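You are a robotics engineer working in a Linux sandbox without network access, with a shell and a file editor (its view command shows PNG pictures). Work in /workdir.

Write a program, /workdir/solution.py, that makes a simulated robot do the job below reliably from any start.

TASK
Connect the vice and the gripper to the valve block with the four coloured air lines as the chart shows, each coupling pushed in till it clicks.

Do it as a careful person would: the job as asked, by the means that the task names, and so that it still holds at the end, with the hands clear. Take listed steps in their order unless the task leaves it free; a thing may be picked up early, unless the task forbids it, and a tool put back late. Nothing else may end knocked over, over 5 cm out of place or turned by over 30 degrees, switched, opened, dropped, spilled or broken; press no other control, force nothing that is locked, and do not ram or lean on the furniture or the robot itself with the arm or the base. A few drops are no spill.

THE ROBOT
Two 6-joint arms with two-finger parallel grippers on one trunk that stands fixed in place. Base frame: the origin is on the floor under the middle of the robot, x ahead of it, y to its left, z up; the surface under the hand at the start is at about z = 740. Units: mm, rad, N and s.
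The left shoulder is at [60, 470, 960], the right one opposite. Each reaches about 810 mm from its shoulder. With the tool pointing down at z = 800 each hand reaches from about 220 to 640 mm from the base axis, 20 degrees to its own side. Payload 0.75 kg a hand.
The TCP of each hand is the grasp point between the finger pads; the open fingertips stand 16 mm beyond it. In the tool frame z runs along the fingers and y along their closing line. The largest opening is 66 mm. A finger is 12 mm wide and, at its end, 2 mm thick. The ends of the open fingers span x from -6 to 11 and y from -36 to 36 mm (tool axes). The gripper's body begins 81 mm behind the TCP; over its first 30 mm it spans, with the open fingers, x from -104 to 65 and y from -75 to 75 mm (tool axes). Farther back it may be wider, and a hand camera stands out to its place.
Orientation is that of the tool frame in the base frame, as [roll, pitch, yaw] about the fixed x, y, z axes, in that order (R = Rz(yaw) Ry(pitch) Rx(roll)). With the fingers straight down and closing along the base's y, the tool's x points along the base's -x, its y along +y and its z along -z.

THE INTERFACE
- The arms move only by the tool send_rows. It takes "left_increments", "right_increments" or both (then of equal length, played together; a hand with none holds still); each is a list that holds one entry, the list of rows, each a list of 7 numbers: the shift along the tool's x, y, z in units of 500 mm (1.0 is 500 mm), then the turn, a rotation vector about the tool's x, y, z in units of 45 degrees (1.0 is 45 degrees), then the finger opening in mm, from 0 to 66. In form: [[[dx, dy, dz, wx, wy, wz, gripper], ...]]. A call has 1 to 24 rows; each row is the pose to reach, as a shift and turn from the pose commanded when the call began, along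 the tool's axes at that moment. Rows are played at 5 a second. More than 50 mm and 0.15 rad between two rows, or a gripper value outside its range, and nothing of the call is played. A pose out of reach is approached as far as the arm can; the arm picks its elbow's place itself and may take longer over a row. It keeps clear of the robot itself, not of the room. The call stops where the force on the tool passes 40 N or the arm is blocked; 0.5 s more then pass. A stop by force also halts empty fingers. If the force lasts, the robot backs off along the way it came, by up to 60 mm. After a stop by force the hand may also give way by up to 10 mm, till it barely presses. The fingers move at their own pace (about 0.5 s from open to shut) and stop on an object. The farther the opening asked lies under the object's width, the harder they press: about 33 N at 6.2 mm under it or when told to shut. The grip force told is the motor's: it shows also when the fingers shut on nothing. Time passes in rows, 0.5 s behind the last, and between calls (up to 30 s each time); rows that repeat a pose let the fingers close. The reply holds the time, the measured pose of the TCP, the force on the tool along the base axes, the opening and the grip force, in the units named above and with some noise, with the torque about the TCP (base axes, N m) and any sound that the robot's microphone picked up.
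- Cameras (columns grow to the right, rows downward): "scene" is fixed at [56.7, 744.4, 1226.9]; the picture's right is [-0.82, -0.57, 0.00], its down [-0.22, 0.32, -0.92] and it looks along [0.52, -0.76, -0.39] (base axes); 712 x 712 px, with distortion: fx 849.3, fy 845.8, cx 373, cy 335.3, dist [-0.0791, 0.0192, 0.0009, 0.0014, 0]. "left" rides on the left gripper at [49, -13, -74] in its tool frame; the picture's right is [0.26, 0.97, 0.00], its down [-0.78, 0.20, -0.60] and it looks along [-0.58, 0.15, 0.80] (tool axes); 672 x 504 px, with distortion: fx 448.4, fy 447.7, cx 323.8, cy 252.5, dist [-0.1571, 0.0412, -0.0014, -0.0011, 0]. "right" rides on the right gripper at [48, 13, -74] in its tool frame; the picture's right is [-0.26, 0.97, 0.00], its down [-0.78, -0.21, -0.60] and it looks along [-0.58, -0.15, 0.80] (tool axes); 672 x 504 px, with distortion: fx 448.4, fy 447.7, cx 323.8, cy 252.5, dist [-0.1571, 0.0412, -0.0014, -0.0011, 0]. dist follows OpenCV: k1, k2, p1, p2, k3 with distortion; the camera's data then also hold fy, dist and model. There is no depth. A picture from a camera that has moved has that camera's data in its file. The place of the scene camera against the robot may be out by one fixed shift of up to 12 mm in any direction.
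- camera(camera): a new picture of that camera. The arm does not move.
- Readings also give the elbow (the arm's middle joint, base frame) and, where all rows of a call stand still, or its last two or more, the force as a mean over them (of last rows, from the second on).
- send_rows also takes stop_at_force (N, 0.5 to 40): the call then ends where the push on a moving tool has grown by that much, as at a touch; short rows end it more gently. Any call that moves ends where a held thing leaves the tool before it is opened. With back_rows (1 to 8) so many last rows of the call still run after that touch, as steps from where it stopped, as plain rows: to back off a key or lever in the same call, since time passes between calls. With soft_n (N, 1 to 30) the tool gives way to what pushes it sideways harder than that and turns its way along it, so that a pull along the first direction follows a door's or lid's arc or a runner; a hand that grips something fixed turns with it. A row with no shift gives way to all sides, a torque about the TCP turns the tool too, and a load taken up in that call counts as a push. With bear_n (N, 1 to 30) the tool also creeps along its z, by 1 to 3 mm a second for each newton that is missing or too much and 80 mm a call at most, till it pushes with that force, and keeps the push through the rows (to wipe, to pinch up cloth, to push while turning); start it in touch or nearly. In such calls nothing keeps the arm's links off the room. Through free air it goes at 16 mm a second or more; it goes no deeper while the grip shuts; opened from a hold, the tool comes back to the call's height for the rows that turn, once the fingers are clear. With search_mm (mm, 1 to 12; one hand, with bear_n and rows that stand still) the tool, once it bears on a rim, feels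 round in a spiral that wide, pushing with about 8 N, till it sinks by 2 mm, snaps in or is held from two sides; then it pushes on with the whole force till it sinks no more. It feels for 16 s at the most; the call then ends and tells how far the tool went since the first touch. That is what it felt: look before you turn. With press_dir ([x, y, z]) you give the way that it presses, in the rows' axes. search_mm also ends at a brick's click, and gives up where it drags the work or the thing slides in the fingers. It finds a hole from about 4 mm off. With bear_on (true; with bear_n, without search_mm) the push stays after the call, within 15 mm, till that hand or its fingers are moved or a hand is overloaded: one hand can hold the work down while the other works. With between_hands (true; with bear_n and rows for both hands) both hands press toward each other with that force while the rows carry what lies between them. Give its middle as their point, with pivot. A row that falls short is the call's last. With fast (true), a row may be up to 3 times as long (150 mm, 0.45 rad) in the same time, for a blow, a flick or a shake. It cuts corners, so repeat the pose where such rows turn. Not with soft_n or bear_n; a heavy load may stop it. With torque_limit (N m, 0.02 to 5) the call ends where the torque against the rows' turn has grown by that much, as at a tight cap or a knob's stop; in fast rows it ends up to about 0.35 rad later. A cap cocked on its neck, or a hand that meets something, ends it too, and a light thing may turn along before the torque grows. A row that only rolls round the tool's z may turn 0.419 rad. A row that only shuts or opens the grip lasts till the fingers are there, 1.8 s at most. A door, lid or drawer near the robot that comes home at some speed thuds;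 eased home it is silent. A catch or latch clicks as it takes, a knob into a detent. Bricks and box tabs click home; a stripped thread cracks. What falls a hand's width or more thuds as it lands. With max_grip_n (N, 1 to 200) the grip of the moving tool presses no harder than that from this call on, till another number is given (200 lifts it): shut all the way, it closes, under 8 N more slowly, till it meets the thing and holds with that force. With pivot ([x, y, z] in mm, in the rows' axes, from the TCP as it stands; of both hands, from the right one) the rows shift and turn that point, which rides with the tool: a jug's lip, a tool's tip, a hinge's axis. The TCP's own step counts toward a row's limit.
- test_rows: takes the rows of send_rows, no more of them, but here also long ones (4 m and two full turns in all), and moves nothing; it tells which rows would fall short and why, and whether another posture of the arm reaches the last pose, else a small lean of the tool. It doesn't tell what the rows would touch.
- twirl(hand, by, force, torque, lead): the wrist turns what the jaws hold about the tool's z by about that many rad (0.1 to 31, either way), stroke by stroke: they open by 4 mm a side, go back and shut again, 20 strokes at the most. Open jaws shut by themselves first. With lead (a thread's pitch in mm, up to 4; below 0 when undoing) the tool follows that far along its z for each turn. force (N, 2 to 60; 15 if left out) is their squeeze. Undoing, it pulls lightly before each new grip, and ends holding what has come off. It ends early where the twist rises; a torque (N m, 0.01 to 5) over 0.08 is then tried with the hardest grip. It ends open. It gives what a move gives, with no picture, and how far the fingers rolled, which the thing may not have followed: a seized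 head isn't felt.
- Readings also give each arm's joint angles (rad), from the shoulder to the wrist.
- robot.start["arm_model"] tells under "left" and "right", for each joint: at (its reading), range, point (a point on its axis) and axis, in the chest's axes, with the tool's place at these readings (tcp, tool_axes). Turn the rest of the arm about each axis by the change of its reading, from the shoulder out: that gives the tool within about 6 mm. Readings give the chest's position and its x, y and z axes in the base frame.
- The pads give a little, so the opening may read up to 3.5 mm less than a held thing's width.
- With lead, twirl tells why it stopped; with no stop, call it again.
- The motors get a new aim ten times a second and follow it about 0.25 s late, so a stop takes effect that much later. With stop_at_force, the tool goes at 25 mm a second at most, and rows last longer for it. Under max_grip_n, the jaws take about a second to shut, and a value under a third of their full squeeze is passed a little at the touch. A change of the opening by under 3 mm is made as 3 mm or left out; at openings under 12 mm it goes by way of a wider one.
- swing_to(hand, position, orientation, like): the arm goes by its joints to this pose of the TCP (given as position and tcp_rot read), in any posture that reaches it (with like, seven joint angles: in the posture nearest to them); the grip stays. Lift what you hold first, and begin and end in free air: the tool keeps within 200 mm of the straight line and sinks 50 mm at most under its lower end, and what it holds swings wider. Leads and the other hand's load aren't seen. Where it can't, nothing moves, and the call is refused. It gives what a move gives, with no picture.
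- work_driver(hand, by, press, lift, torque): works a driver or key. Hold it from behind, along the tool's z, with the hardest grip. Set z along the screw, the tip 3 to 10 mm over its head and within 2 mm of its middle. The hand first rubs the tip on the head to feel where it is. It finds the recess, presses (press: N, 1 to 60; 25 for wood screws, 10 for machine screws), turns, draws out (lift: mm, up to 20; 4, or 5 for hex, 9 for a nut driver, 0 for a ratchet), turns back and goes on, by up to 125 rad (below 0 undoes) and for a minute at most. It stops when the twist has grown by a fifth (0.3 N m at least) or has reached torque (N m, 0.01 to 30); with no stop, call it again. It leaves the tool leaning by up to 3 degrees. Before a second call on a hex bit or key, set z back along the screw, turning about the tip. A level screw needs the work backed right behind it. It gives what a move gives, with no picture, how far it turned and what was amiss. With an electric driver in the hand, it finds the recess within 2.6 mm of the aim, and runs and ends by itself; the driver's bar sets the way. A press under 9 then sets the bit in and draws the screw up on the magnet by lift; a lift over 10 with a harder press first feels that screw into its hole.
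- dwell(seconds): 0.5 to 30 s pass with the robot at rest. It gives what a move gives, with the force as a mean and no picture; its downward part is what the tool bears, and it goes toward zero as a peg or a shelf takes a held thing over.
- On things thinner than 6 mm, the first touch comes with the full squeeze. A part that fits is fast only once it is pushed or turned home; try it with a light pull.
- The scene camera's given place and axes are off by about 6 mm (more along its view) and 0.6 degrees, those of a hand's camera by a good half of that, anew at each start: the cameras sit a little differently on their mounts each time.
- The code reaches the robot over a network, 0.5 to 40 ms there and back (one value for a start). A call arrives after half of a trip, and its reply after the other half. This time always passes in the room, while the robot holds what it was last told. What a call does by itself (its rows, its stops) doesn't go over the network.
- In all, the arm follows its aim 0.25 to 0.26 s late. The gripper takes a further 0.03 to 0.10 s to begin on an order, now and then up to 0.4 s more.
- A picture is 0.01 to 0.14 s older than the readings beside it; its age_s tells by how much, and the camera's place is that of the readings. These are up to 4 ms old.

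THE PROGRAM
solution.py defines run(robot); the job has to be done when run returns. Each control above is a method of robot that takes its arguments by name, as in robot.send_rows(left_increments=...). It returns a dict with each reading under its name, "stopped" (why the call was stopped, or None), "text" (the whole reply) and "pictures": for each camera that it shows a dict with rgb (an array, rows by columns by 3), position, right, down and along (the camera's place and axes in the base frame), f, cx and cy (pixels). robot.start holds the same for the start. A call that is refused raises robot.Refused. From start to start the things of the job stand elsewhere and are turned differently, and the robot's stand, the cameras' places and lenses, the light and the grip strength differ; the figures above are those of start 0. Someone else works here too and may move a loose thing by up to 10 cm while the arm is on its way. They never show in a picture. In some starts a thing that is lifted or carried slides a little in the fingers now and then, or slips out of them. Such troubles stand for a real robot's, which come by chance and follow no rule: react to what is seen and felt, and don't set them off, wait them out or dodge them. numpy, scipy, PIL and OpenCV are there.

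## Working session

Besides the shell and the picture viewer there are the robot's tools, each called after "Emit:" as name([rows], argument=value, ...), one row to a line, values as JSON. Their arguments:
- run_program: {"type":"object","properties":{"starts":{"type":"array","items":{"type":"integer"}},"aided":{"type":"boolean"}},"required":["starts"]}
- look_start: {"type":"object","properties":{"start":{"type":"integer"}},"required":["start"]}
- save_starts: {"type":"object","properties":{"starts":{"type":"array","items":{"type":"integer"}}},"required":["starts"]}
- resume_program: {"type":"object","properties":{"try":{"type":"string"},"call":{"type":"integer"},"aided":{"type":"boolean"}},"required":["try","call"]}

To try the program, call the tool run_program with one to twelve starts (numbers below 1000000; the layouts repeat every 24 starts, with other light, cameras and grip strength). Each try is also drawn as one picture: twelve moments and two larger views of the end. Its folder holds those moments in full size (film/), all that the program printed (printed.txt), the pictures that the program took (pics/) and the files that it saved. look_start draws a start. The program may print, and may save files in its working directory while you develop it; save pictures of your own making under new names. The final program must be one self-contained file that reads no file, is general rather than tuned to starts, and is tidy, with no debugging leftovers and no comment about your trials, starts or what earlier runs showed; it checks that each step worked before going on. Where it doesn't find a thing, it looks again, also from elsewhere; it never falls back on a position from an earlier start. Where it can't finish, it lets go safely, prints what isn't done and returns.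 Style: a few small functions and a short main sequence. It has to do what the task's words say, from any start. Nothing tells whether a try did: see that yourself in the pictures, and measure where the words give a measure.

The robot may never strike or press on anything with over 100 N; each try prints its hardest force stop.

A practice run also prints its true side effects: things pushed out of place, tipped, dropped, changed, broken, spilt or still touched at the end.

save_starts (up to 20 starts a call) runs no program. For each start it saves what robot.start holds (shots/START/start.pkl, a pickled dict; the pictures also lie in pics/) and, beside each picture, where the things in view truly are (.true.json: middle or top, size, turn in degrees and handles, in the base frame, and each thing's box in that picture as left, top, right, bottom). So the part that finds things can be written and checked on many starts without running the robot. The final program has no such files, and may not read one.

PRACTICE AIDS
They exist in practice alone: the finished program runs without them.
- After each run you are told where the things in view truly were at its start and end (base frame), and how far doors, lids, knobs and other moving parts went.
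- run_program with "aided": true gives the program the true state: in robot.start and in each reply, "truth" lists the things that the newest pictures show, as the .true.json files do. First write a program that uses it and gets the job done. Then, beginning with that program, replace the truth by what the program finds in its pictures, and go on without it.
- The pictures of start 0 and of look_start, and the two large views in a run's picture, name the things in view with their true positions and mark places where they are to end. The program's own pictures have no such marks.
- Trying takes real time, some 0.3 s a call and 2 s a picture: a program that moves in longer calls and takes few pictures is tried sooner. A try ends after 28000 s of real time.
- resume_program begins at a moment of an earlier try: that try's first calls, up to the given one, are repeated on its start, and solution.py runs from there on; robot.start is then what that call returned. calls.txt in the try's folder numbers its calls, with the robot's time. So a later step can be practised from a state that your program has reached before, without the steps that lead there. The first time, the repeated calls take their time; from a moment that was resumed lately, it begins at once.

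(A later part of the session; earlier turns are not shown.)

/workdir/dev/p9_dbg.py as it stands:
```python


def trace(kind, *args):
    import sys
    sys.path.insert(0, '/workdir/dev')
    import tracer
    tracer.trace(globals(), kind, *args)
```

View /workdir/v/a.png

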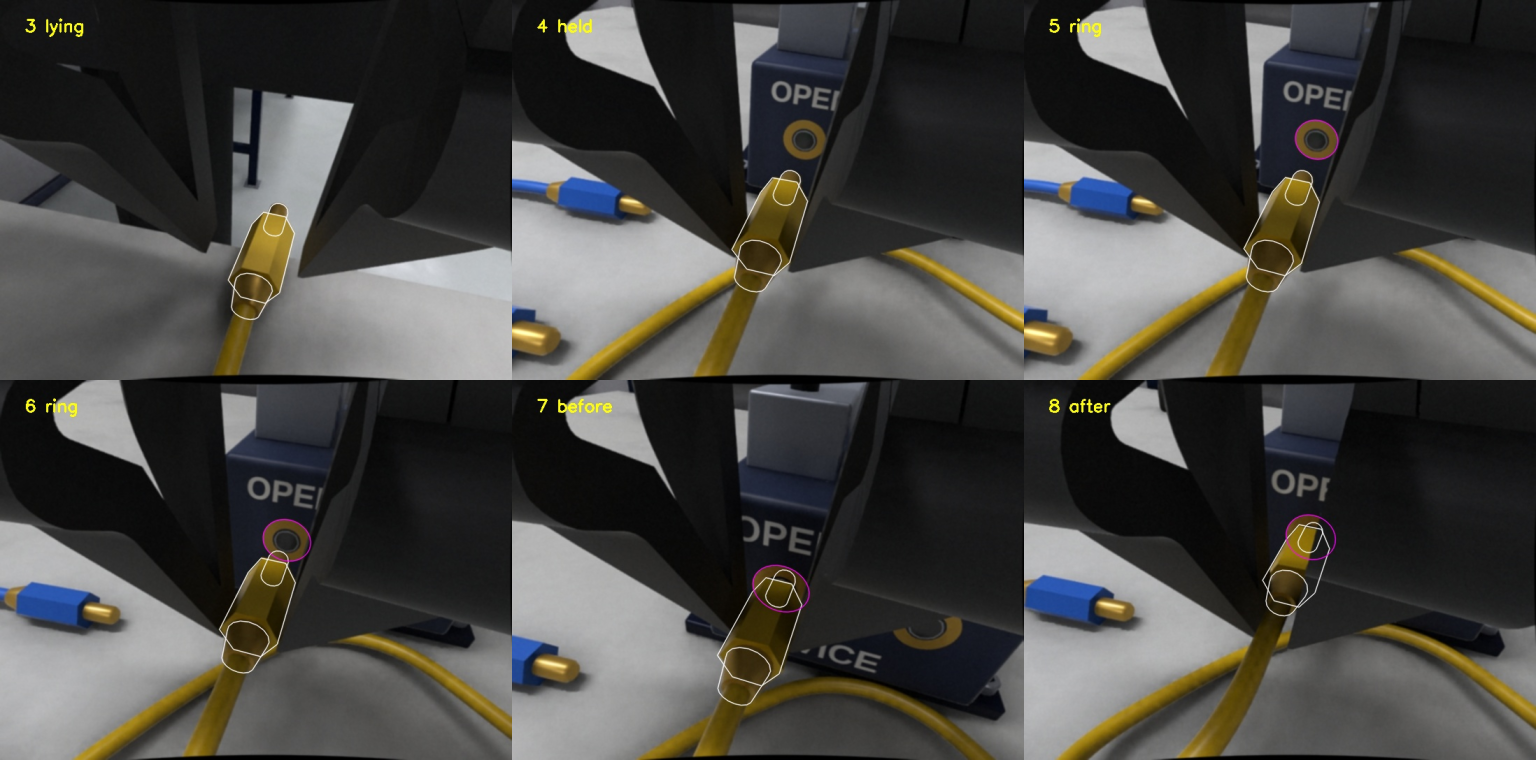

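```bash
cd /workdir && cat dev/mk.sh && wc -l dev/p*.py && cat dev/p1_vision.py
```

```text
#!/bin/bash
cd /workdir && cat dev/p1_vision.py dev/p2_arm.py dev/p3_survey.py dev/p4_job.py dev/p9_dbg.py > solution.py && python3 -m py_compile solution.py && wc -l solution.py
  396 dev/p1_vision.py
  155 dev/p2_arm.py
   82 dev/p3_survey.py
  671 dev/p4_job.py
    7 dev/p9_dbg.py
 1311 total
"""Connects the vice and the gripper to the valve block with four air lines, as the chart shows."""
from itertools import islice, product

import cv2
import numpy as np
from scipy import ndimage
from scipy.optimize import least_squares
from scipy.sparse.csgraph import dijkstra
from scipy.spatial.distance import cdist
from scipy.spatial.transform import Rotation

UP = np.array([0.0, 0.0, 1.0])
BENCH_Z = 740.0
COLOURS = ("red", "yellow", "green", "blue")
HUES = {"red": 2, "yellow": 43, "green": 140, "blue": 220}
CHROMA = {"red": (1, -1, 0), "yellow": (0.25, 0.75, -1), "green": (-0.8, 1, -0.2), "blue": (-0.5, -0.5, 1)}

# The blocks are bolted down in one row. Row frame: x into the ports, y to the left, z up.
PORTS = ["vice OPEN", "vice CLOSE", "valve A", "valve B", "valve C", "valve D", "gripper OPEN", "gripper CLOSE"]
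PORT_Y = np.array([225.0, 177.0, 60.0, 20.0, -20.0, -60.0, -177.0, -225.0])
PORT_BLOCK = [name.split()[0] for name in PORTS]
PORT_Z = BENCH_Z + 43.0
RING_RADIUS, RING_HOLE = 10.1, 6.05

# Coupling frame: origin in its middle, x toward the nipple's tip.
TIP, HEX_FRONT, HEX_BACK, TAIL = 25.0, 12.2, -16.0, -25.0
LYING_Z, HOSE_Z = BENCH_Z + 7.5, BENCH_Z + 4.0


def lathe(profile, sides):
    """Corner points of a solid around the x axis with the given (x, radius) profile."""
    angles = np.arange(sides) * 2 * np.pi / sides
    return np.array([[x, r * np.cos(a), r * np.sin(a)] for x, r in profile for a in angles])


NIPPLE = lathe([(HEX_FRONT, 3.9), (TIP - 1.9, 3.9), (TIP - 0.95, 3.65), (TIP - 0.25, 2.95), (TIP, 2.0)], 16)
HEXAGON = lathe([(HEX_BACK, 8.66), (HEX_FRONT, 8.66)], 6)
FERRULE = lathe([(TAIL, 4.45), (HEX_BACK, 6.3)], 16)
STUB = lathe([(TAIL - 8, 2.9), (TAIL, 2.9)], 16)


# ---------------------------------------------------------------- geometry

def unit(v):
    return v / np.linalg.norm(v, axis=-1, keepdims=True)


def heading_of(v):
    return np.degrees(np.arctan2(v[1], v[0]))


def ramp(values, low, high):
    return np.clip((values - low) / (high - low), 0.0, 1.0)


class Pose:
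    """A rigid placement. `a @ b` chains two of them, `a @ points` places points."""

    def __init__(self, pos=(0, 0, 0), rot=None):
        self.pos = np.array(pos, float)
        self.rot = np.eye(3) if rot is None else np.array(rot, float)

    @staticmethod
    def of(pos=(0, 0, 0), heading=0.0, pitch=0.0, roll=0.0):
        return Pose(pos, Rotation.from_euler("ZYX", [heading, pitch, roll], degrees=True).as_matrix())

    def __matmul__(self, other):
        if isinstance(other, Pose):
            return Pose(self @ other.pos, self.rot @ other.rot)
        return np.asarray(other, float) @ self.rot.T + self.pos

    def inverse(self):
        return Pose(-self.pos @ self.rot, self.rot.T)

    def shifted(self, by):
        return Pose(self.pos + by, self.rot)

    def nudged(self, step):
        """Shifted (mm) and turned (rotation vector, degrees) along its own axes."""
        return self @ Pose(step[:3], Rotation.from_rotvec(step[3:], degrees=True).as_matrix())

    def twist_to(self, other):
        """The shift (mm) and turn (rad) in base axes that lead to the other pose."""
        return np.r_[other.pos - self.pos, Rotation.from_matrix(other.rot @ self.rot.T).as_rotvec()]

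    @property
    def axis(self):
        return self.rot[:, 0]

    @property
    def heading(self):
        return heading_of(self.axis)


def refine(pose, misfit, spread):
    """The pose near the given one with the least misfit; spread tells how far off each freedom may be."""
    spread = np.array(spread, float)
    fit = least_squares(lambda x: np.r_[misfit(pose.nudged(x * spread)), x], np.zeros(6), ftol=1e-5, max_nfev=30)
    return pose.nudged(fit.x * spread)


def forgiving(errors, scale):
    """Residuals in units of scale, in which outliers count for little."""
    return np.sign(errors) * np.sqrt(np.log1p((errors / scale) ** 2))


# ---------------------------------------------------------------- pictures

class View:
    """A hand camera's picture, freed of distortion and colour cast, with its colours told apart."""

    def __init__(self, picture):
        axes = np.array([picture["right"], picture["down"], picture["along"]], float).T
        self.camera = Pose(picture["position"], Rotation.from_matrix(axes).as_matrix())
        lens = np.array([[picture["f"], 0, picture["cx"]], [0, picture.get("fy", picture["f"]), picture["cy"]], [0, 0, 1]])
        self.lens = lens + [[0, 0, 30], [0, 0, 20], [0, 0, 0]]
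        rgb = np.asarray(picture["rgb"], np.float32)
        size = (rgb.shape[1] + 60, rgb.shape[0] + 40)
        maps = cv2.initUndistortRectifyMap(lens, np.array(picture.get("dist", [0] * 5), float), None, self.lens, size, cv2.CV_32FC1)
        self.rgb = cv2.GaussianBlur(cv2.remap(rgb / self.white(rgb), *maps, cv2.INTER_LINEAR), (0, 0), 0.8)
        self.hue, self.sat, self.val = cv2.split(cv2.cvtColor(self.rgb, cv2.COLOR_RGB2HSV))
        self.paint = {colour: self.tinted(hue) for colour, hue in HUES.items()}
        self.gold, self.mixes = self.paint["yellow"], {}

    @staticmethod
    def white(rgb):
        """The colour of the light grey things, which fill most of a picture."""
        pixels = rgb[::3, ::3].reshape(-1, 3)
        top = pixels.max(1)
        grey = pixels[(np.ptp(pixels, axis=1) < 0.3 * top) & (top > 0.5 * np.percentile(top, 95))]
        if len(grey) < 100:
            return np.full(3, 160.0, np.float32)
        return (np.median(grey / grey.mean(1, keepdims=True), 0) * np.percentile(grey.mean(1), 60)).astype(np.float32)

    def tinted(self, hue):
        off = np.abs((self.hue - hue + 180) % 360 - 180)
        return ramp(off, 24, 15) * ramp(self.sat, 0.2, 0.42) * ramp(self.sat * self.val, 0.05, 0.14)

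    def painted(self, colours):
        """Where the picture shows any of these colours."""
        key = tuple(colours)
        if key not in self.mixes:
            self.mixes[key] = np.max([self.paint[colour] for colour in colours], 0)
        return self.mixes[key]

    def chroma(self, colour):
        return self.rgb @ np.array(CHROMA[colour], np.float32)

    def project(self, points):
        seen = (self.camera.inverse() @ points) @ self.lens.T
        return seen[..., :2] / np.maximum(seen[..., 2:], 1e-3)

    def rays(self, pixels):
        pixels = np.asarray(pixels, float)
        lifted = np.concatenate([pixels, np.ones_like(pixels[..., :1])], -1)
        return unit(lifted @ np.linalg.inv(self.lens).T @ self.camera.rot.T)

    def on_plane(self, pixels, point, normal=UP):
        rays = self.rays(pixels)
        return self.camera.pos + rays * (((point - self.camera.pos) @ normal) / (rays @ normal))[..., None]

    def sample(self, layer, points):
        return read_layer(layer, self.project(points))


def read_layer(layer, pixels):
    return ndimage.map_coordinates(layer, [pixels[..., 1], pixels[..., 0]], order=1)


def find_edges(layer, pixels, normals, reach):
    """Where the layer drops most along each normal, and whether it drops enough to be an edge."""
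    steps = np.arange(-reach - 2, reach + 2.1, 0.5)
    profiles = read_layer(layer, pixels[:, None] + normals[:, None] * steps[:, None])
    drops = -np.gradient(profiles, 0.5, axis=1)
    best = 4 + np.argmax((drops * np.exp(-0.5 * (steps / reach) ** 2))[:, 4:-4], axis=1)
    around = best[:, None] + np.arange(-4, 5)
    near = np.take_along_axis(drops, around, 1)
    weights = np.maximum(near - 0.5 * near[:, 4:5], 0) + 1e-9
    offsets = (weights * steps[around]).sum(1) / weights.sum(1)
    return pixels + normals * offsets[:, None], near[:, 4] > 0.012


def fit_outline(view, pose, outline, spread, reaches):
    """Pulls a model's outline onto the picture's edges. Returns the pose and the share of outline that lies on one."""
    start = pose
    spread = np.array(spread, float)
    for reach in reaches:
        pieces = [(points, normals, *find_edges(layer, view.project(pose @ points), normals, reach))
                  for layer, points, normals in outline(pose) if len(points)]
        if not pieces:
            return pose, 0.0
        points, normals, edges, found = (np.concatenate(column) for column in zip(*pieces))
        scale = max(0.8, reach / 4)

        def errors(x):
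            return ((view.project(start.nudged(x * spread) @ points) - edges) * normals).sum(1)[found]
        guess = np.zeros(6) if pose is start else guess
        guess = least_squares(lambda x: np.r_[0.5 * forgiving(errors(x), scale), x], guess, ftol=1e-5, max_nfev=25).x
        pose = start.nudged(guess * spread)
    return pose, np.sum(np.abs(errors(guess)) < 1.5) / len(points)


# ---------------------------------------------------------------- couplings

def hull_of(view, pose, corners):
    """The corners on a convex solid's outline, their pixels and the outward normals of the sides that follow them."""
    pixels = view.project(pose @ corners)
    order = cv2.convexHull(pixels.astype(np.float32), returnPoints=False).ravel()
    sides = np.roll(pixels[order], -1, 0) - pixels[order]
    return corners[order], pixels[order], unit(sides @ [[0, -1], [1, 0]] + 1e-9)


def depth_inside(hull, pixels):
    _, corners, normals = hull
    return ((corners * normals).sum(1) - pixels @ normals.T).min(1)


def coupling_outline(view, colour, pose):
    """Points on the visible outlines of a coupling's parts, with the layer that drops there."""
    paint, brass = view.chroma(colour), view.chroma("yellow")
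    parts = [(STUB, paint), (FERRULE, brass), (HEXAGON, paint), (NIPPLE, brass)]
    if (pose.inverse() @ view.camera.pos)[0] > 0:
        parts.reverse()
    hulls = [hull_of(view, pose, corners) for corners, _ in parts]
    for index, ((corners, pixels, normals), (_, layer)) in enumerate(zip(hulls, parts)):
        lengths = np.linalg.norm(np.roll(pixels, -1, 0) - pixels, axis=1)
        along = np.interp(np.arange(0, lengths.sum(), 3.0), np.r_[0, np.cumsum(lengths)], np.arange(len(lengths) + 1))
        side, share = along.astype(int), along[:, None] % 1
        points = corners[side] * (1 - share) + np.roll(corners, -1, 0)[side] * share
        seen = points[:, 0] > TAIL - 5
        for cover in hulls[:index] + (hulls[index + 1:] if colour == "yellow" else []):
            seen &= depth_inside(cover, view.project(pose @ points)) < -1.5
        yield layer, points[seen], normals[side][seen]


def fit_coupling(view, colour, pose, spread):
    """Fits the coupling's shape to the picture, however its hexagon is rolled."""
    def outline(trial):
        return coupling_outline(view, colour, trial)
    fits = [fit_outline(view, pose @ Pose.of(roll=roll), outline, spread, (10, 6, 3, 2)) for roll in (0, 30)]
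    return max(fits, key=lambda fit: fit[1])


def likeness(view, colour, centres, axes):
    """How much the picture looks like a coupling at each of many places (up to 1), by a few probe points."""
    across = unit(np.cross(view.camera.pos - centres, axes))
    frames = np.stack([axes, across, np.cross(axes, across)], 1)
    paint, gold = view.paint[colour], view.gold
    either = np.maximum(paint, gold)
    cover = 0.55 * view.painted([other for other in COLOURS if other not in (colour, "yellow")])

    def mean(layer, probes):
        return view.sample(layer, centres[:, None] + np.array(probes, float) @ frames).mean(1)
    body = mean(np.maximum(paint, cover), [(x, y, -4) for x in (-11, -4, 3, 10) for y in (-5.5, 0, 5.5)])
    nipple = mean(np.maximum(gold, cover), [(20, -1.5, -3), (20, 1.5, -3), (23, 0, -2)])
    ferrule = mean(np.maximum(gold, cover), [(-18, -3, -4), (-18, 3, -4), (-22, 0, -4)])
    hose = mean(np.maximum(paint, cover), [(-29, 0, 0), (-33, 0, 0), (-37, 0, 0)])
    beside = mean(either, [(x, side * y, z) for x, y, z in ((-10, 11, 0), (8, 11, 0), (20, 7, -3), (-27, 7.5, 0)) for side in (-1, 1)])
    ahead = mean(either, [(30, 0, -3), (33, 0, -3)])
    return (3 * body + nipple + ferrule + hose) / 6 - 0.5 * beside - 0.15 * ahead


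def level_couplings(view, colour, middle, radius):
    """The couplings of a colour that the picture shows around a point and at its height, as (pose, likeness)."""
    span = np.arange(-radius, radius, 1.5)
    grid = middle + np.stack(np.meshgrid(span, span, [0], indexing="ij"), -1)[:, :, 0]
    spots = grid[ndimage.uniform_filter(view.sample(view.paint[colour], grid), 7) > 0.72]
    spots = spots[::1 + len(spots) // 300]
    if not len(spots):
        return []
    headings = np.arange(0, 360, 10.0)
    axes = np.array([Pose.of(heading=heading).axis for heading in headings])
    scores = likeness(view, colour, np.tile(spots, (len(axes), 1)), np.repeat(axes, len(spots), 0)).reshape(len(axes), -1)
    best, found = scores.max(0), []
    while len(found) < 4 and best.max() > 0.4:
        index = best.argmax()
        start = Pose.of(spots[index], headings[scores[:, index].argmax()])
        found.append(best_nearby(view, colour, start, np.arange(-7.5, 8, 1.5), np.arange(-2, 2.1), [0], headings=np.arange(-8, 9, 2)))
        best[np.all(np.abs(found[-1][0].inverse() @ spots) < (34, 11, 1), axis=1)] = 0
    return found


def crowding(views, points, colours=COLOURS):
    """For each point, how surely a line is there: one picture shows its paint, and none shows bare bench around it."""
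    painted = np.max([view.sample(view.painted(colours), points) for view, _ in views], 0)
    bare = np.max([view.sample(layer, points) for view, layer in views], 0)
    return painted * (1 - bare)


def with_bare(view, margin):
    """The view and where it shows neither a line nor a finger within so many pixels."""
    bare = (view.painted(COLOURS) < 0.3) & (view.val > 0.45)
    return view, ndimage.minimum_filter(bare.astype(np.float32), 2 * margin + 1)


def best_nearby(view, colour, pose, xs, ys, zs, headings=(0,), pitches=(0,)):
    """The likeliest pose among shifts and turns of the given one, and its likeness."""
    trials = np.stack(np.meshgrid(xs, ys, zs, headings, pitches), -1).reshape(-1, 5).astype(float)
    turns = Rotation.from_euler("ZY", trials[:, 3:], degrees=True).as_matrix()
    scores = likeness(view, colour, pose @ trials[:, :3], turns[:, :, 0] @ pose.rot.T)
    best = np.argmax(scores - 1e-3 * np.abs(trials).sum(1))
    return pose @ Pose(trials[best, :3], turns[best]), scores[best]


# ---------------------------------------------------------------- ports and chart

def port_of(row, index):
    return row @ Pose((0, PORT_Y[index], 0))


def ring_outline(view, pose, offsets, hidden=()):
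    """Points on both edges of the gold rings that lie at these offsets along a pose's y."""
    layer = view.chroma("yellow")
    for radius, outward in ((RING_RADIUS, 1), (RING_HOLE, -1)):
        circle = lathe([(0, radius)], int(radius * 6))
        for offset in offsets:
            points = circle + (0, offset, 0)
            pixels = view.project(pose @ points)
            normals = unit((np.roll(pixels, -1, 0) - np.roll(pixels, 1, 0)) @ [[0, -1], [1, 0]])
            normals *= outward * np.sign(((pixels - pixels.mean(0)) * normals).sum())
            seen = np.ones(len(points), bool)
            for hull in hidden:
                seen &= depth_inside(hull, pixels) < -3
            yield layer, points[seen], normals[seen]


def whole_rings(view):
    """The gold rings that are seen in full, as (place, block that the face around them looks like)."""
    contours, tree = cv2.findContours((view.gold > 0.6).astype(np.uint8), cv2.RETR_CCOMP, cv2.CHAIN_APPROX_NONE)
    rings = []
    for contour, links in zip(contours, tree[0] if contours else []):
        if links[3] >= 0 or links[2] < 0 or len(contour) < 25:
            continue
        centre, widths, _ = cv2.fitEllipse(contour)
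        if abs(cv2.contourArea(contour) / (np.pi * widths[0] * widths[1] / 4) - 1) > 0.06:
            continue
        ray = view.rays(centre)
        spread = np.percentile(np.arccos(np.minimum(view.rays(contour[:, 0]) @ ray, 1)), 92)
        around = centre + (contour[:, 0] - centre) * 1.35
        red, _, blue = (np.median(read_layer(view.rgb[..., k], around)) for k in range(3))
        block = "valve" if red > 0.55 else "vice" if blue > 1.25 * red else "gripper"
        rings.append((view.camera.pos + ray * RING_RADIUS / np.tan(spread), block))
    return [ring for ring in rings if abs(ring[0][2] - PORT_Z) < 45]


def find_row(view, guess, doubt):
    """The pose of the row of ports as this picture shows it and the middle of the seen ports' offsets, or None."""
    rings = whole_rings(view)
    if len(rings) < 2:
        return None
    places = guess.inverse() @ np.array([place for place, _ in rings])
    options = {}
    for shift in (places[:, 1, None] - PORT_Y).ravel():
        gaps = np.abs(places[:, 1, None] - shift - PORT_Y)
        pairs = tuple((ring, port) for ring, port in enumerate(gaps.argmin(1)) if gaps[ring, port] < 13)
        fitting = sum(1 if rings[ring][1] == PORT_BLOCK[port] else 0.2 for ring, port in pairs)
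        options[pairs] = fitting - 0.5 * (shift / doubt) ** 2
    pairs, *others = sorted(options, key=options.get, reverse=True)
    rivals = [other for other in others if not set(other) & set(pairs)]
    if len(pairs) < 2 or (rivals and options[pairs] - options[rivals[0]] < 0.5):
        return None
    seen = np.array([rings[ring][0] for ring, _ in pairs])
    offsets = PORT_Y[[port for _, port in pairs]]
    middle, offsets = offsets.mean(), offsets - offsets.mean()

    def misfit(pose):
        points = pose @ np.outer(offsets, (0, 1, 0))
        return np.r_[(view.project(points) - view.project(seen)).ravel(), (points - seen).ravel() / 8]
    pose = refine(Pose(seen.mean(0), guess.rot), misfit, (20, 20, 20, 4, 4, 4))
    pose, share = fit_outline(view, pose, lambda trial: ring_outline(view, trial, offsets), (20, 20, 20, 4, 4, 4), (4, 2, 2))
    return (pose, middle) if share > 0.7 else None


def read_chart(view, row):
    """The two ports that the chart gives to each colour, or None. Its eight dots stand in the order of the ports."""
    dots = []
    for colour in COLOURS:
        thickness = ndimage.distance_transform_edt(view.paint[colour] > 0.5)
        smooth = ndimage.gaussian_filter(thickness, 1)
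        peaks = np.argwhere((smooth == ndimage.maximum_filter(smooth, 13)) & (thickness > 2))
        found = []
        for v, u in peaks:
            place = row.inverse() @ view.on_plane((u, v), row @ (250, 0, 0), row.axis)
            around = (u, v) + lathe([(0, 2 * thickness[v, u] + 2)], 24)[:, 1:]
            on_card = np.mean((read_layer(view.val, around) > 0.6) & (read_layer(view.sat, around) < 0.25)) > 0.55
            if on_card and abs(place[1]) < 400 and 50 < place[2] < 250:
                found.append((smooth[v, u], place[1], place[2], colour))
        dots += sorted(found, reverse=True)[:2]
    if len(dots) < 8:
        return None
    dots.sort(key=lambda dot: -dot[1])
    _, ys, zs, colours = zip(*dots)
    in_line = np.abs(np.polyval(np.polyfit(ys, zs, 1), ys) - zs).max() < 5
    if not in_line or set(colours[2:6]) != set(COLOURS):
        return None
    return {colour: [port for port in range(8) if colours[port] == colour] for colour in COLOURS}
```

```bash
cd /workdir && cat dev/p2_arm.py && cat dev/p3_survey.py
```

```text
# ---------------------------------------------------------------- arms

JOINTS = [0, 1, 3, 4, 5, 6]
PLAY = np.array([0.0015, 0.013, 0.0065, 0.003, 0.0035, 0.0035])  # how far friction makes each joint trail its command
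STIFFNESS = np.array([77.0, 260.0, 280.0, 75.0, 160.0, 8.0])  # N m per rad
WAIST_TORQUE = 9.5  # N m
FINGERS_DOWN = np.diag([-1.0, 1.0, -1.0])


def tool_pose(pos, heading, lean, roll=0.0):
    """The tool with its camera behind it, its fingers leaning forward by lean, rolled about the heading."""
    return Pose(pos, Rotation.from_euler("ZXY", [heading, roll, -lean], degrees=True).as_matrix() @ FINGERS_DOWN)


class Arm:
    """One arm. Its poses are true ones: the motors' readings, mended by the bias that the survey finds."""

    def __init__(self, robot, side):
        self.robot, self.side = robot, side
        self.sign = 1 if side == "left" else -1
        self.model = robot.start["arm_model"][side]
        self.chest = Pose(robot.start["chest position"], np.transpose(robot.start["chest axes"]))
        self.shoulder = self.chest @ self.model["point"][1]
        self.bias, self.camera_shift = np.zeros(6), np.zeros(3)
        self.lead, self.opening, self.clicked = np.zeros(6), 66.0, False
        self.take_reading(robot.start)

    def take_reading(self, reply):
        def value(name):
            return np.array(reply[f"{self.side}_{name}"], float)
        self.read = Pose(value("position"), Rotation.from_euler("xyz", value("tcp_rot")).as_matrix())
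        self.joints = self.solve(self.read, value("joint angles")[JOINTS])
        self.width, self.force = float(value("width")), value("force")
        self.stopped, self.text = reply["stopped"], reply["text"]
        self.listen(reply)
        self.grasp, self.t = value("grasp_force"), reply["t"]  #DBG
        self.truth = reply.get("truth")  #DBG

    def listen(self, reply):
        self.clicked |= "snap" in reply["text"] or "click" in reply["text"]

    @property
    def pose(self):
        return self.kinematics(self.joints + self.bias)[0]

    def look(self):
        reply = self.robot.camera(camera=self.side)
        trace("call")  #DBG
        self.listen(reply)
        view = View(reply["pictures"][self.side])
        self.mount = self.read.inverse() @ view.camera
        view.camera = self.pose @ self.mount.shifted(self.camera_shift)
        return view

    def kinematics(self, joints):
        """The tool's pose and the Jacobian at these joint angles."""
        moved, axes, points = self.chest, [], []
        for joint, angle in zip(JOINTS, joints):
            axis, point = unit(np.array(self.model["axis"][joint])), np.array(self.model["point"][joint])
            axes.append(moved.rot @ axis)
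            points.append(moved @ point)
            turn = cv2.Rodrigues(axis * (angle - self.model["at"][joint]))[0]
            moved = moved @ Pose(point - turn @ point, turn)
        tool = moved @ Pose(self.model["tcp"], Rotation.from_matrix(np.transpose(self.model["tool_axes"])).as_matrix())
        return tool, np.vstack([np.cross(axes, tool.pos - points).T, np.transpose(axes)])

    def solve(self, pose, joints):
        """The joint angles near the given ones that put the tool at this pose."""
        weights = np.array([1, 1, 1, 200, 200, 200])
        for _ in range(3):
            tool, jacobian = self.kinematics(joints)
            jacobian, gap = jacobian * weights[:, None], tool.twist_to(pose) * weights
            joints = joints + np.linalg.solve(jacobian.T @ jacobian + 25 * np.eye(6), jacobian.T @ gap)
        return joints

    def angles_of(self, pose):
        """Heading, roll and lean of a tool pose; the heading is counted the way round that the wrist can turn."""
        heading, roll, pitch = Rotation.from_matrix(pose.rot @ FINGERS_DOWN).as_euler("ZXY", degrees=True)
        outward = heading_of(pose @ (0, 0, -200) - self.shoulder)
        return np.array([outward + (heading - outward + 180) % 360 - 180, roll, -pitch]), outward

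    def stretch(self, pose):
        """How far the wrist is from the shoulder in this pose."""
        return np.linalg.norm(pose @ (0, 0, -200) - self.shoulder)

    def reaches(self, pose, margin=0.0):
        (heading, _, _), outward = self.angles_of(pose)
        return 225 < self.stretch(pose) < 592 - margin and abs(heading - outward) < 160 - margin

    def follows(self, *poses):
        """Whether the hand can go through these poses without the wrist having to turn the long way round."""
        return all(self.reaches(pose) for pose in poses) and np.all(np.abs(np.diff([self.angles_of(pose)[0][0] for pose in poses])) < 180)

    def send(self, commands):
        """Plays joint commands as rows. Tells whether nothing stopped them."""
        way, last = [], self.joints + self.lead
        for command in commands:
            step = self.kinematics(last)[0].twist_to(self.kinematics(command)[0])
            count = 1 + int(max(np.linalg.norm(step[:3]) / 45, np.linalg.norm(step[3:]) / 0.135))
            way += list(np.linspace(last, command, count + 1)[1:])
            last = command
        for part in np.array_split(way, 1 + (len(way) - 1) // 24):
            origin = self.kinematics(self.joints + self.lead)[0].inverse()
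            steps = [origin @ self.kinematics(command)[0] for command in part]
            rows = [[*step.pos / 500, *Rotation.from_matrix(step.rot).as_rotvec() / (np.pi / 4), self.opening] for step in steps]
            self.take_reading(self.robot.send_rows(**{f"{self.side}_increments": [np.array(rows).tolist()]}))
            trace("call")  #DBG
            self.lead = np.zeros(6) if "now the measured one" in self.text else part[-1] - self.joints
            if self.stopped:
                return False
        return True

    def move(self, *targets, pace=30.0):
        """Goes through the targets along straight lines, each joint's command leading it by its play."""
        way, end = [], np.r_[self.pose.pos, self.angles_of(self.pose)[0]]
        for target in targets:
            start, end = end, np.r_[target.pos, self.angles_of(target)[0]]
            count = 1 + int(max(np.linalg.norm((end - start)[:3]) / pace, np.abs(end - start)[3:].sum() / 6))
            way += [start + (end - start) * step / count for step in (*range(1, count), count - 0.25, count)]
        before, joints, lead, commands = self.joints, self.joints, np.clip(self.lead, -PLAY, PLAY), []
        for point in way:
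            following = self.solve(tool_pose(point[:3], point[3], point[5], point[4]), joints + self.bias) - self.bias
            lead = lead + ramp(np.abs(following - joints), 0, 0.001) * (PLAY * np.sign(following - joints) - lead)
            joints = following
            commands.append(joints + lead)
        done = self.send(commands)
        if done:
            self.lead = np.where(np.abs(self.joints - before) > 0.004, lead, np.clip(self.lead, -PLAY, PLAY))
        trace("move", self, targets[-1])  #DBG
        return done

    def grip(self, opening):
        self.opening = float(opening)
        self.send([self.joints + self.lead] * 3)
        self.stopped and trace("move", self, self.pose)  #DBG

    def ease(self):
        """Stops pressing."""
        self.send([self.joints + self.lead / 2] + [self.joints] * 2)
        trace("move", self, self.pose)  #DBG

    def press(self, point, direction, force, pose=None):
        """Presses on a point, from the given pose or as it stands: each soft joint is bent by its own share of the force.

        What the waist cannot give without counting as blocked is made up by pressing a little aslant."""
        tool, jacobian = self.kinematics(self.joints + self.bias)
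        ahead, aside = (jacobian.T @ np.r_[way, np.cross(point - tool.pos, way)] / 1000 for way in (direction, np.cross(UP, direction)))
        excess = force * ahead[0] - np.clip(force * ahead[0], -WAIST_TORQUE, WAIST_TORQUE)
        shift, onward = (np.linalg.lstsq(jacobian, twist, rcond=1e-6)[0] for twist in (tool.twist_to(pose or tool), np.r_[direction, 0, 0, 0]))
        play = PLAY * np.clip((shift + onward) / 3e-4, -1, 1)
        command = self.joints + shift + play + (force * ahead - excess * aside / aside[0]) / STIFFNESS
        self.send([(self.joints + self.lead + command) / 2] + [command] * (3 if pose else 2))
        trace("move", self, self.pose)  #DBG


# ---------------------------------------------------------------- survey

# Places in the row's frame from which an arm looks at the ports: back, aside, up, heading, lean, roll (left arm's signs).
STATIONS = [(140, 0, 110, 0, 10, -10), (130, 200, 100, 0, 15, 0), (90, 230, 30, -30, 25, 10), (90, 150, 30, 40, 15, 0),
            (75, 40, 25, 0, 20, -30), (90, 70, 35, -40, 15, -5)]
CHART_STATIONS = [(230, 180, 280, -26, 12), (230, 140, 250, -10, 20), (230, 140, 250, -32, 20), (200, 60, 190, -7, 70)]
SAFE_Z = BENCH_Z + 125


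def calibrate(arms, sightings, row):
    """Finds the row's place and each arm's joint and camera errors that best explain all sightings of the row."""
    spread = np.r_[np.radians([1.2, 0.8, 0.8, 3, 2, 3]), 2.5, 2.5, 3]

    def misfit(x):
        place = Pose.of((*row.pos[:2] + x[:2], PORT_Z), row.heading + x[2])
        for arm, errors in zip(arms, x[3:].reshape(2, 9) * spread):
            arm.bias, arm.camera_shift = errors[:6], errors[6:]
        gaps = [x[3:], place.heading / 3]
        for arm, joints, seen, middle in sightings:
            camera = arm.kinematics(joints + arm.bias)[0] @ arm.mount.shifted(arm.camera_shift)
            gap = (place @ Pose((0, middle, 0))).twist_to(camera @ seen)
            gaps.append(forgiving(np.r_[gap[:3] / (np.linalg.norm(seen.pos) / 130), np.degrees(gap[3:]) / (0.7, 1.5, 0.7)], 2) * 2)
        return np.hstack(gaps), place
    fit = least_squares(lambda x: misfit(x)[0], np.zeros(21), ftol=1e-4, max_nfev=25)
    trace("cal", np.round(fit.x[3:].reshape(2, 9) * spread * ([57.3] * 6 + [1] * 3), 1).tolist(), misfit(fit.x)[1], fit.cost)  #DBG
    return misfit(fit.x)[1]


def rise_to(arm, target):
    """Goes up, clear of everything, and then to the target."""
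    arm.move(arm.pose.shifted(UP * max(0.0, SAFE_Z - arm.pose.pos[2])), target)


def park(arm):
    home = tool_pose((290, 380 * arm.sign, 1010), -40 * arm.sign, 0)
    if np.linalg.norm(arm.pose.pos - home.pos) > 20:
        rise_to(arm, home)


def survey(arms):
    """Looks at the ports from afar and then from near. Returns the row's pose, or None."""
    row, sightings = Pose((500, 0, PORT_Z)), []

    def sight(arm, pose, doubt):
        arm.move(pose)
        view = arm.look()
        found = find_row(view, row, doubt)
        trace("pic", "row", view, [], [found[0] @ Pose((0, y - found[1], 0)) for y in PORT_Y] if found else [], *(found or []))  #DBG
        if found:
            sightings.append((arm, arm.joints, view.camera.inverse() @ found[0], found[1]))
        return found

    for arm in arms:
        if not any(sight(arm, tool_pose((x, y * arm.sign, 970), 0, 0), 100) for x, y in ((330, 170), (290, 120), (370, 220))):
            return None
        park(arm)
    row = calibrate(arms, sightings, row)
    for arm in arms:
        for back, aside, up, heading, lean, roll in STATIONS:
            pose = tool_pose(row @ (-back, aside * arm.sign, up), row.heading + heading * arm.sign, lean, roll * arm.sign)
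            if arm.reaches(pose) and sight(arm, pose, 12):
                row = calibrate(arms, sightings, row)
        park(arm)
    return row


def read_wiring(arms, row):
    """Looks at the chart from one place after another until it can be read."""
    for back, aside, up, heading, lean in CHART_STATIONS:
        for arm in arms:
            pose = tool_pose(row @ (-back, aside * arm.sign, up), row.heading + heading * arm.sign, lean)
            if arm.reaches(pose):
                arm.move(pose)
                view = arm.look()
                wiring = read_chart(view, row)
                trace("pic", "chart", view, [], [], wiring)  #DBG
                park(arm)
                if wiring:
                    return wiring
    return None
```

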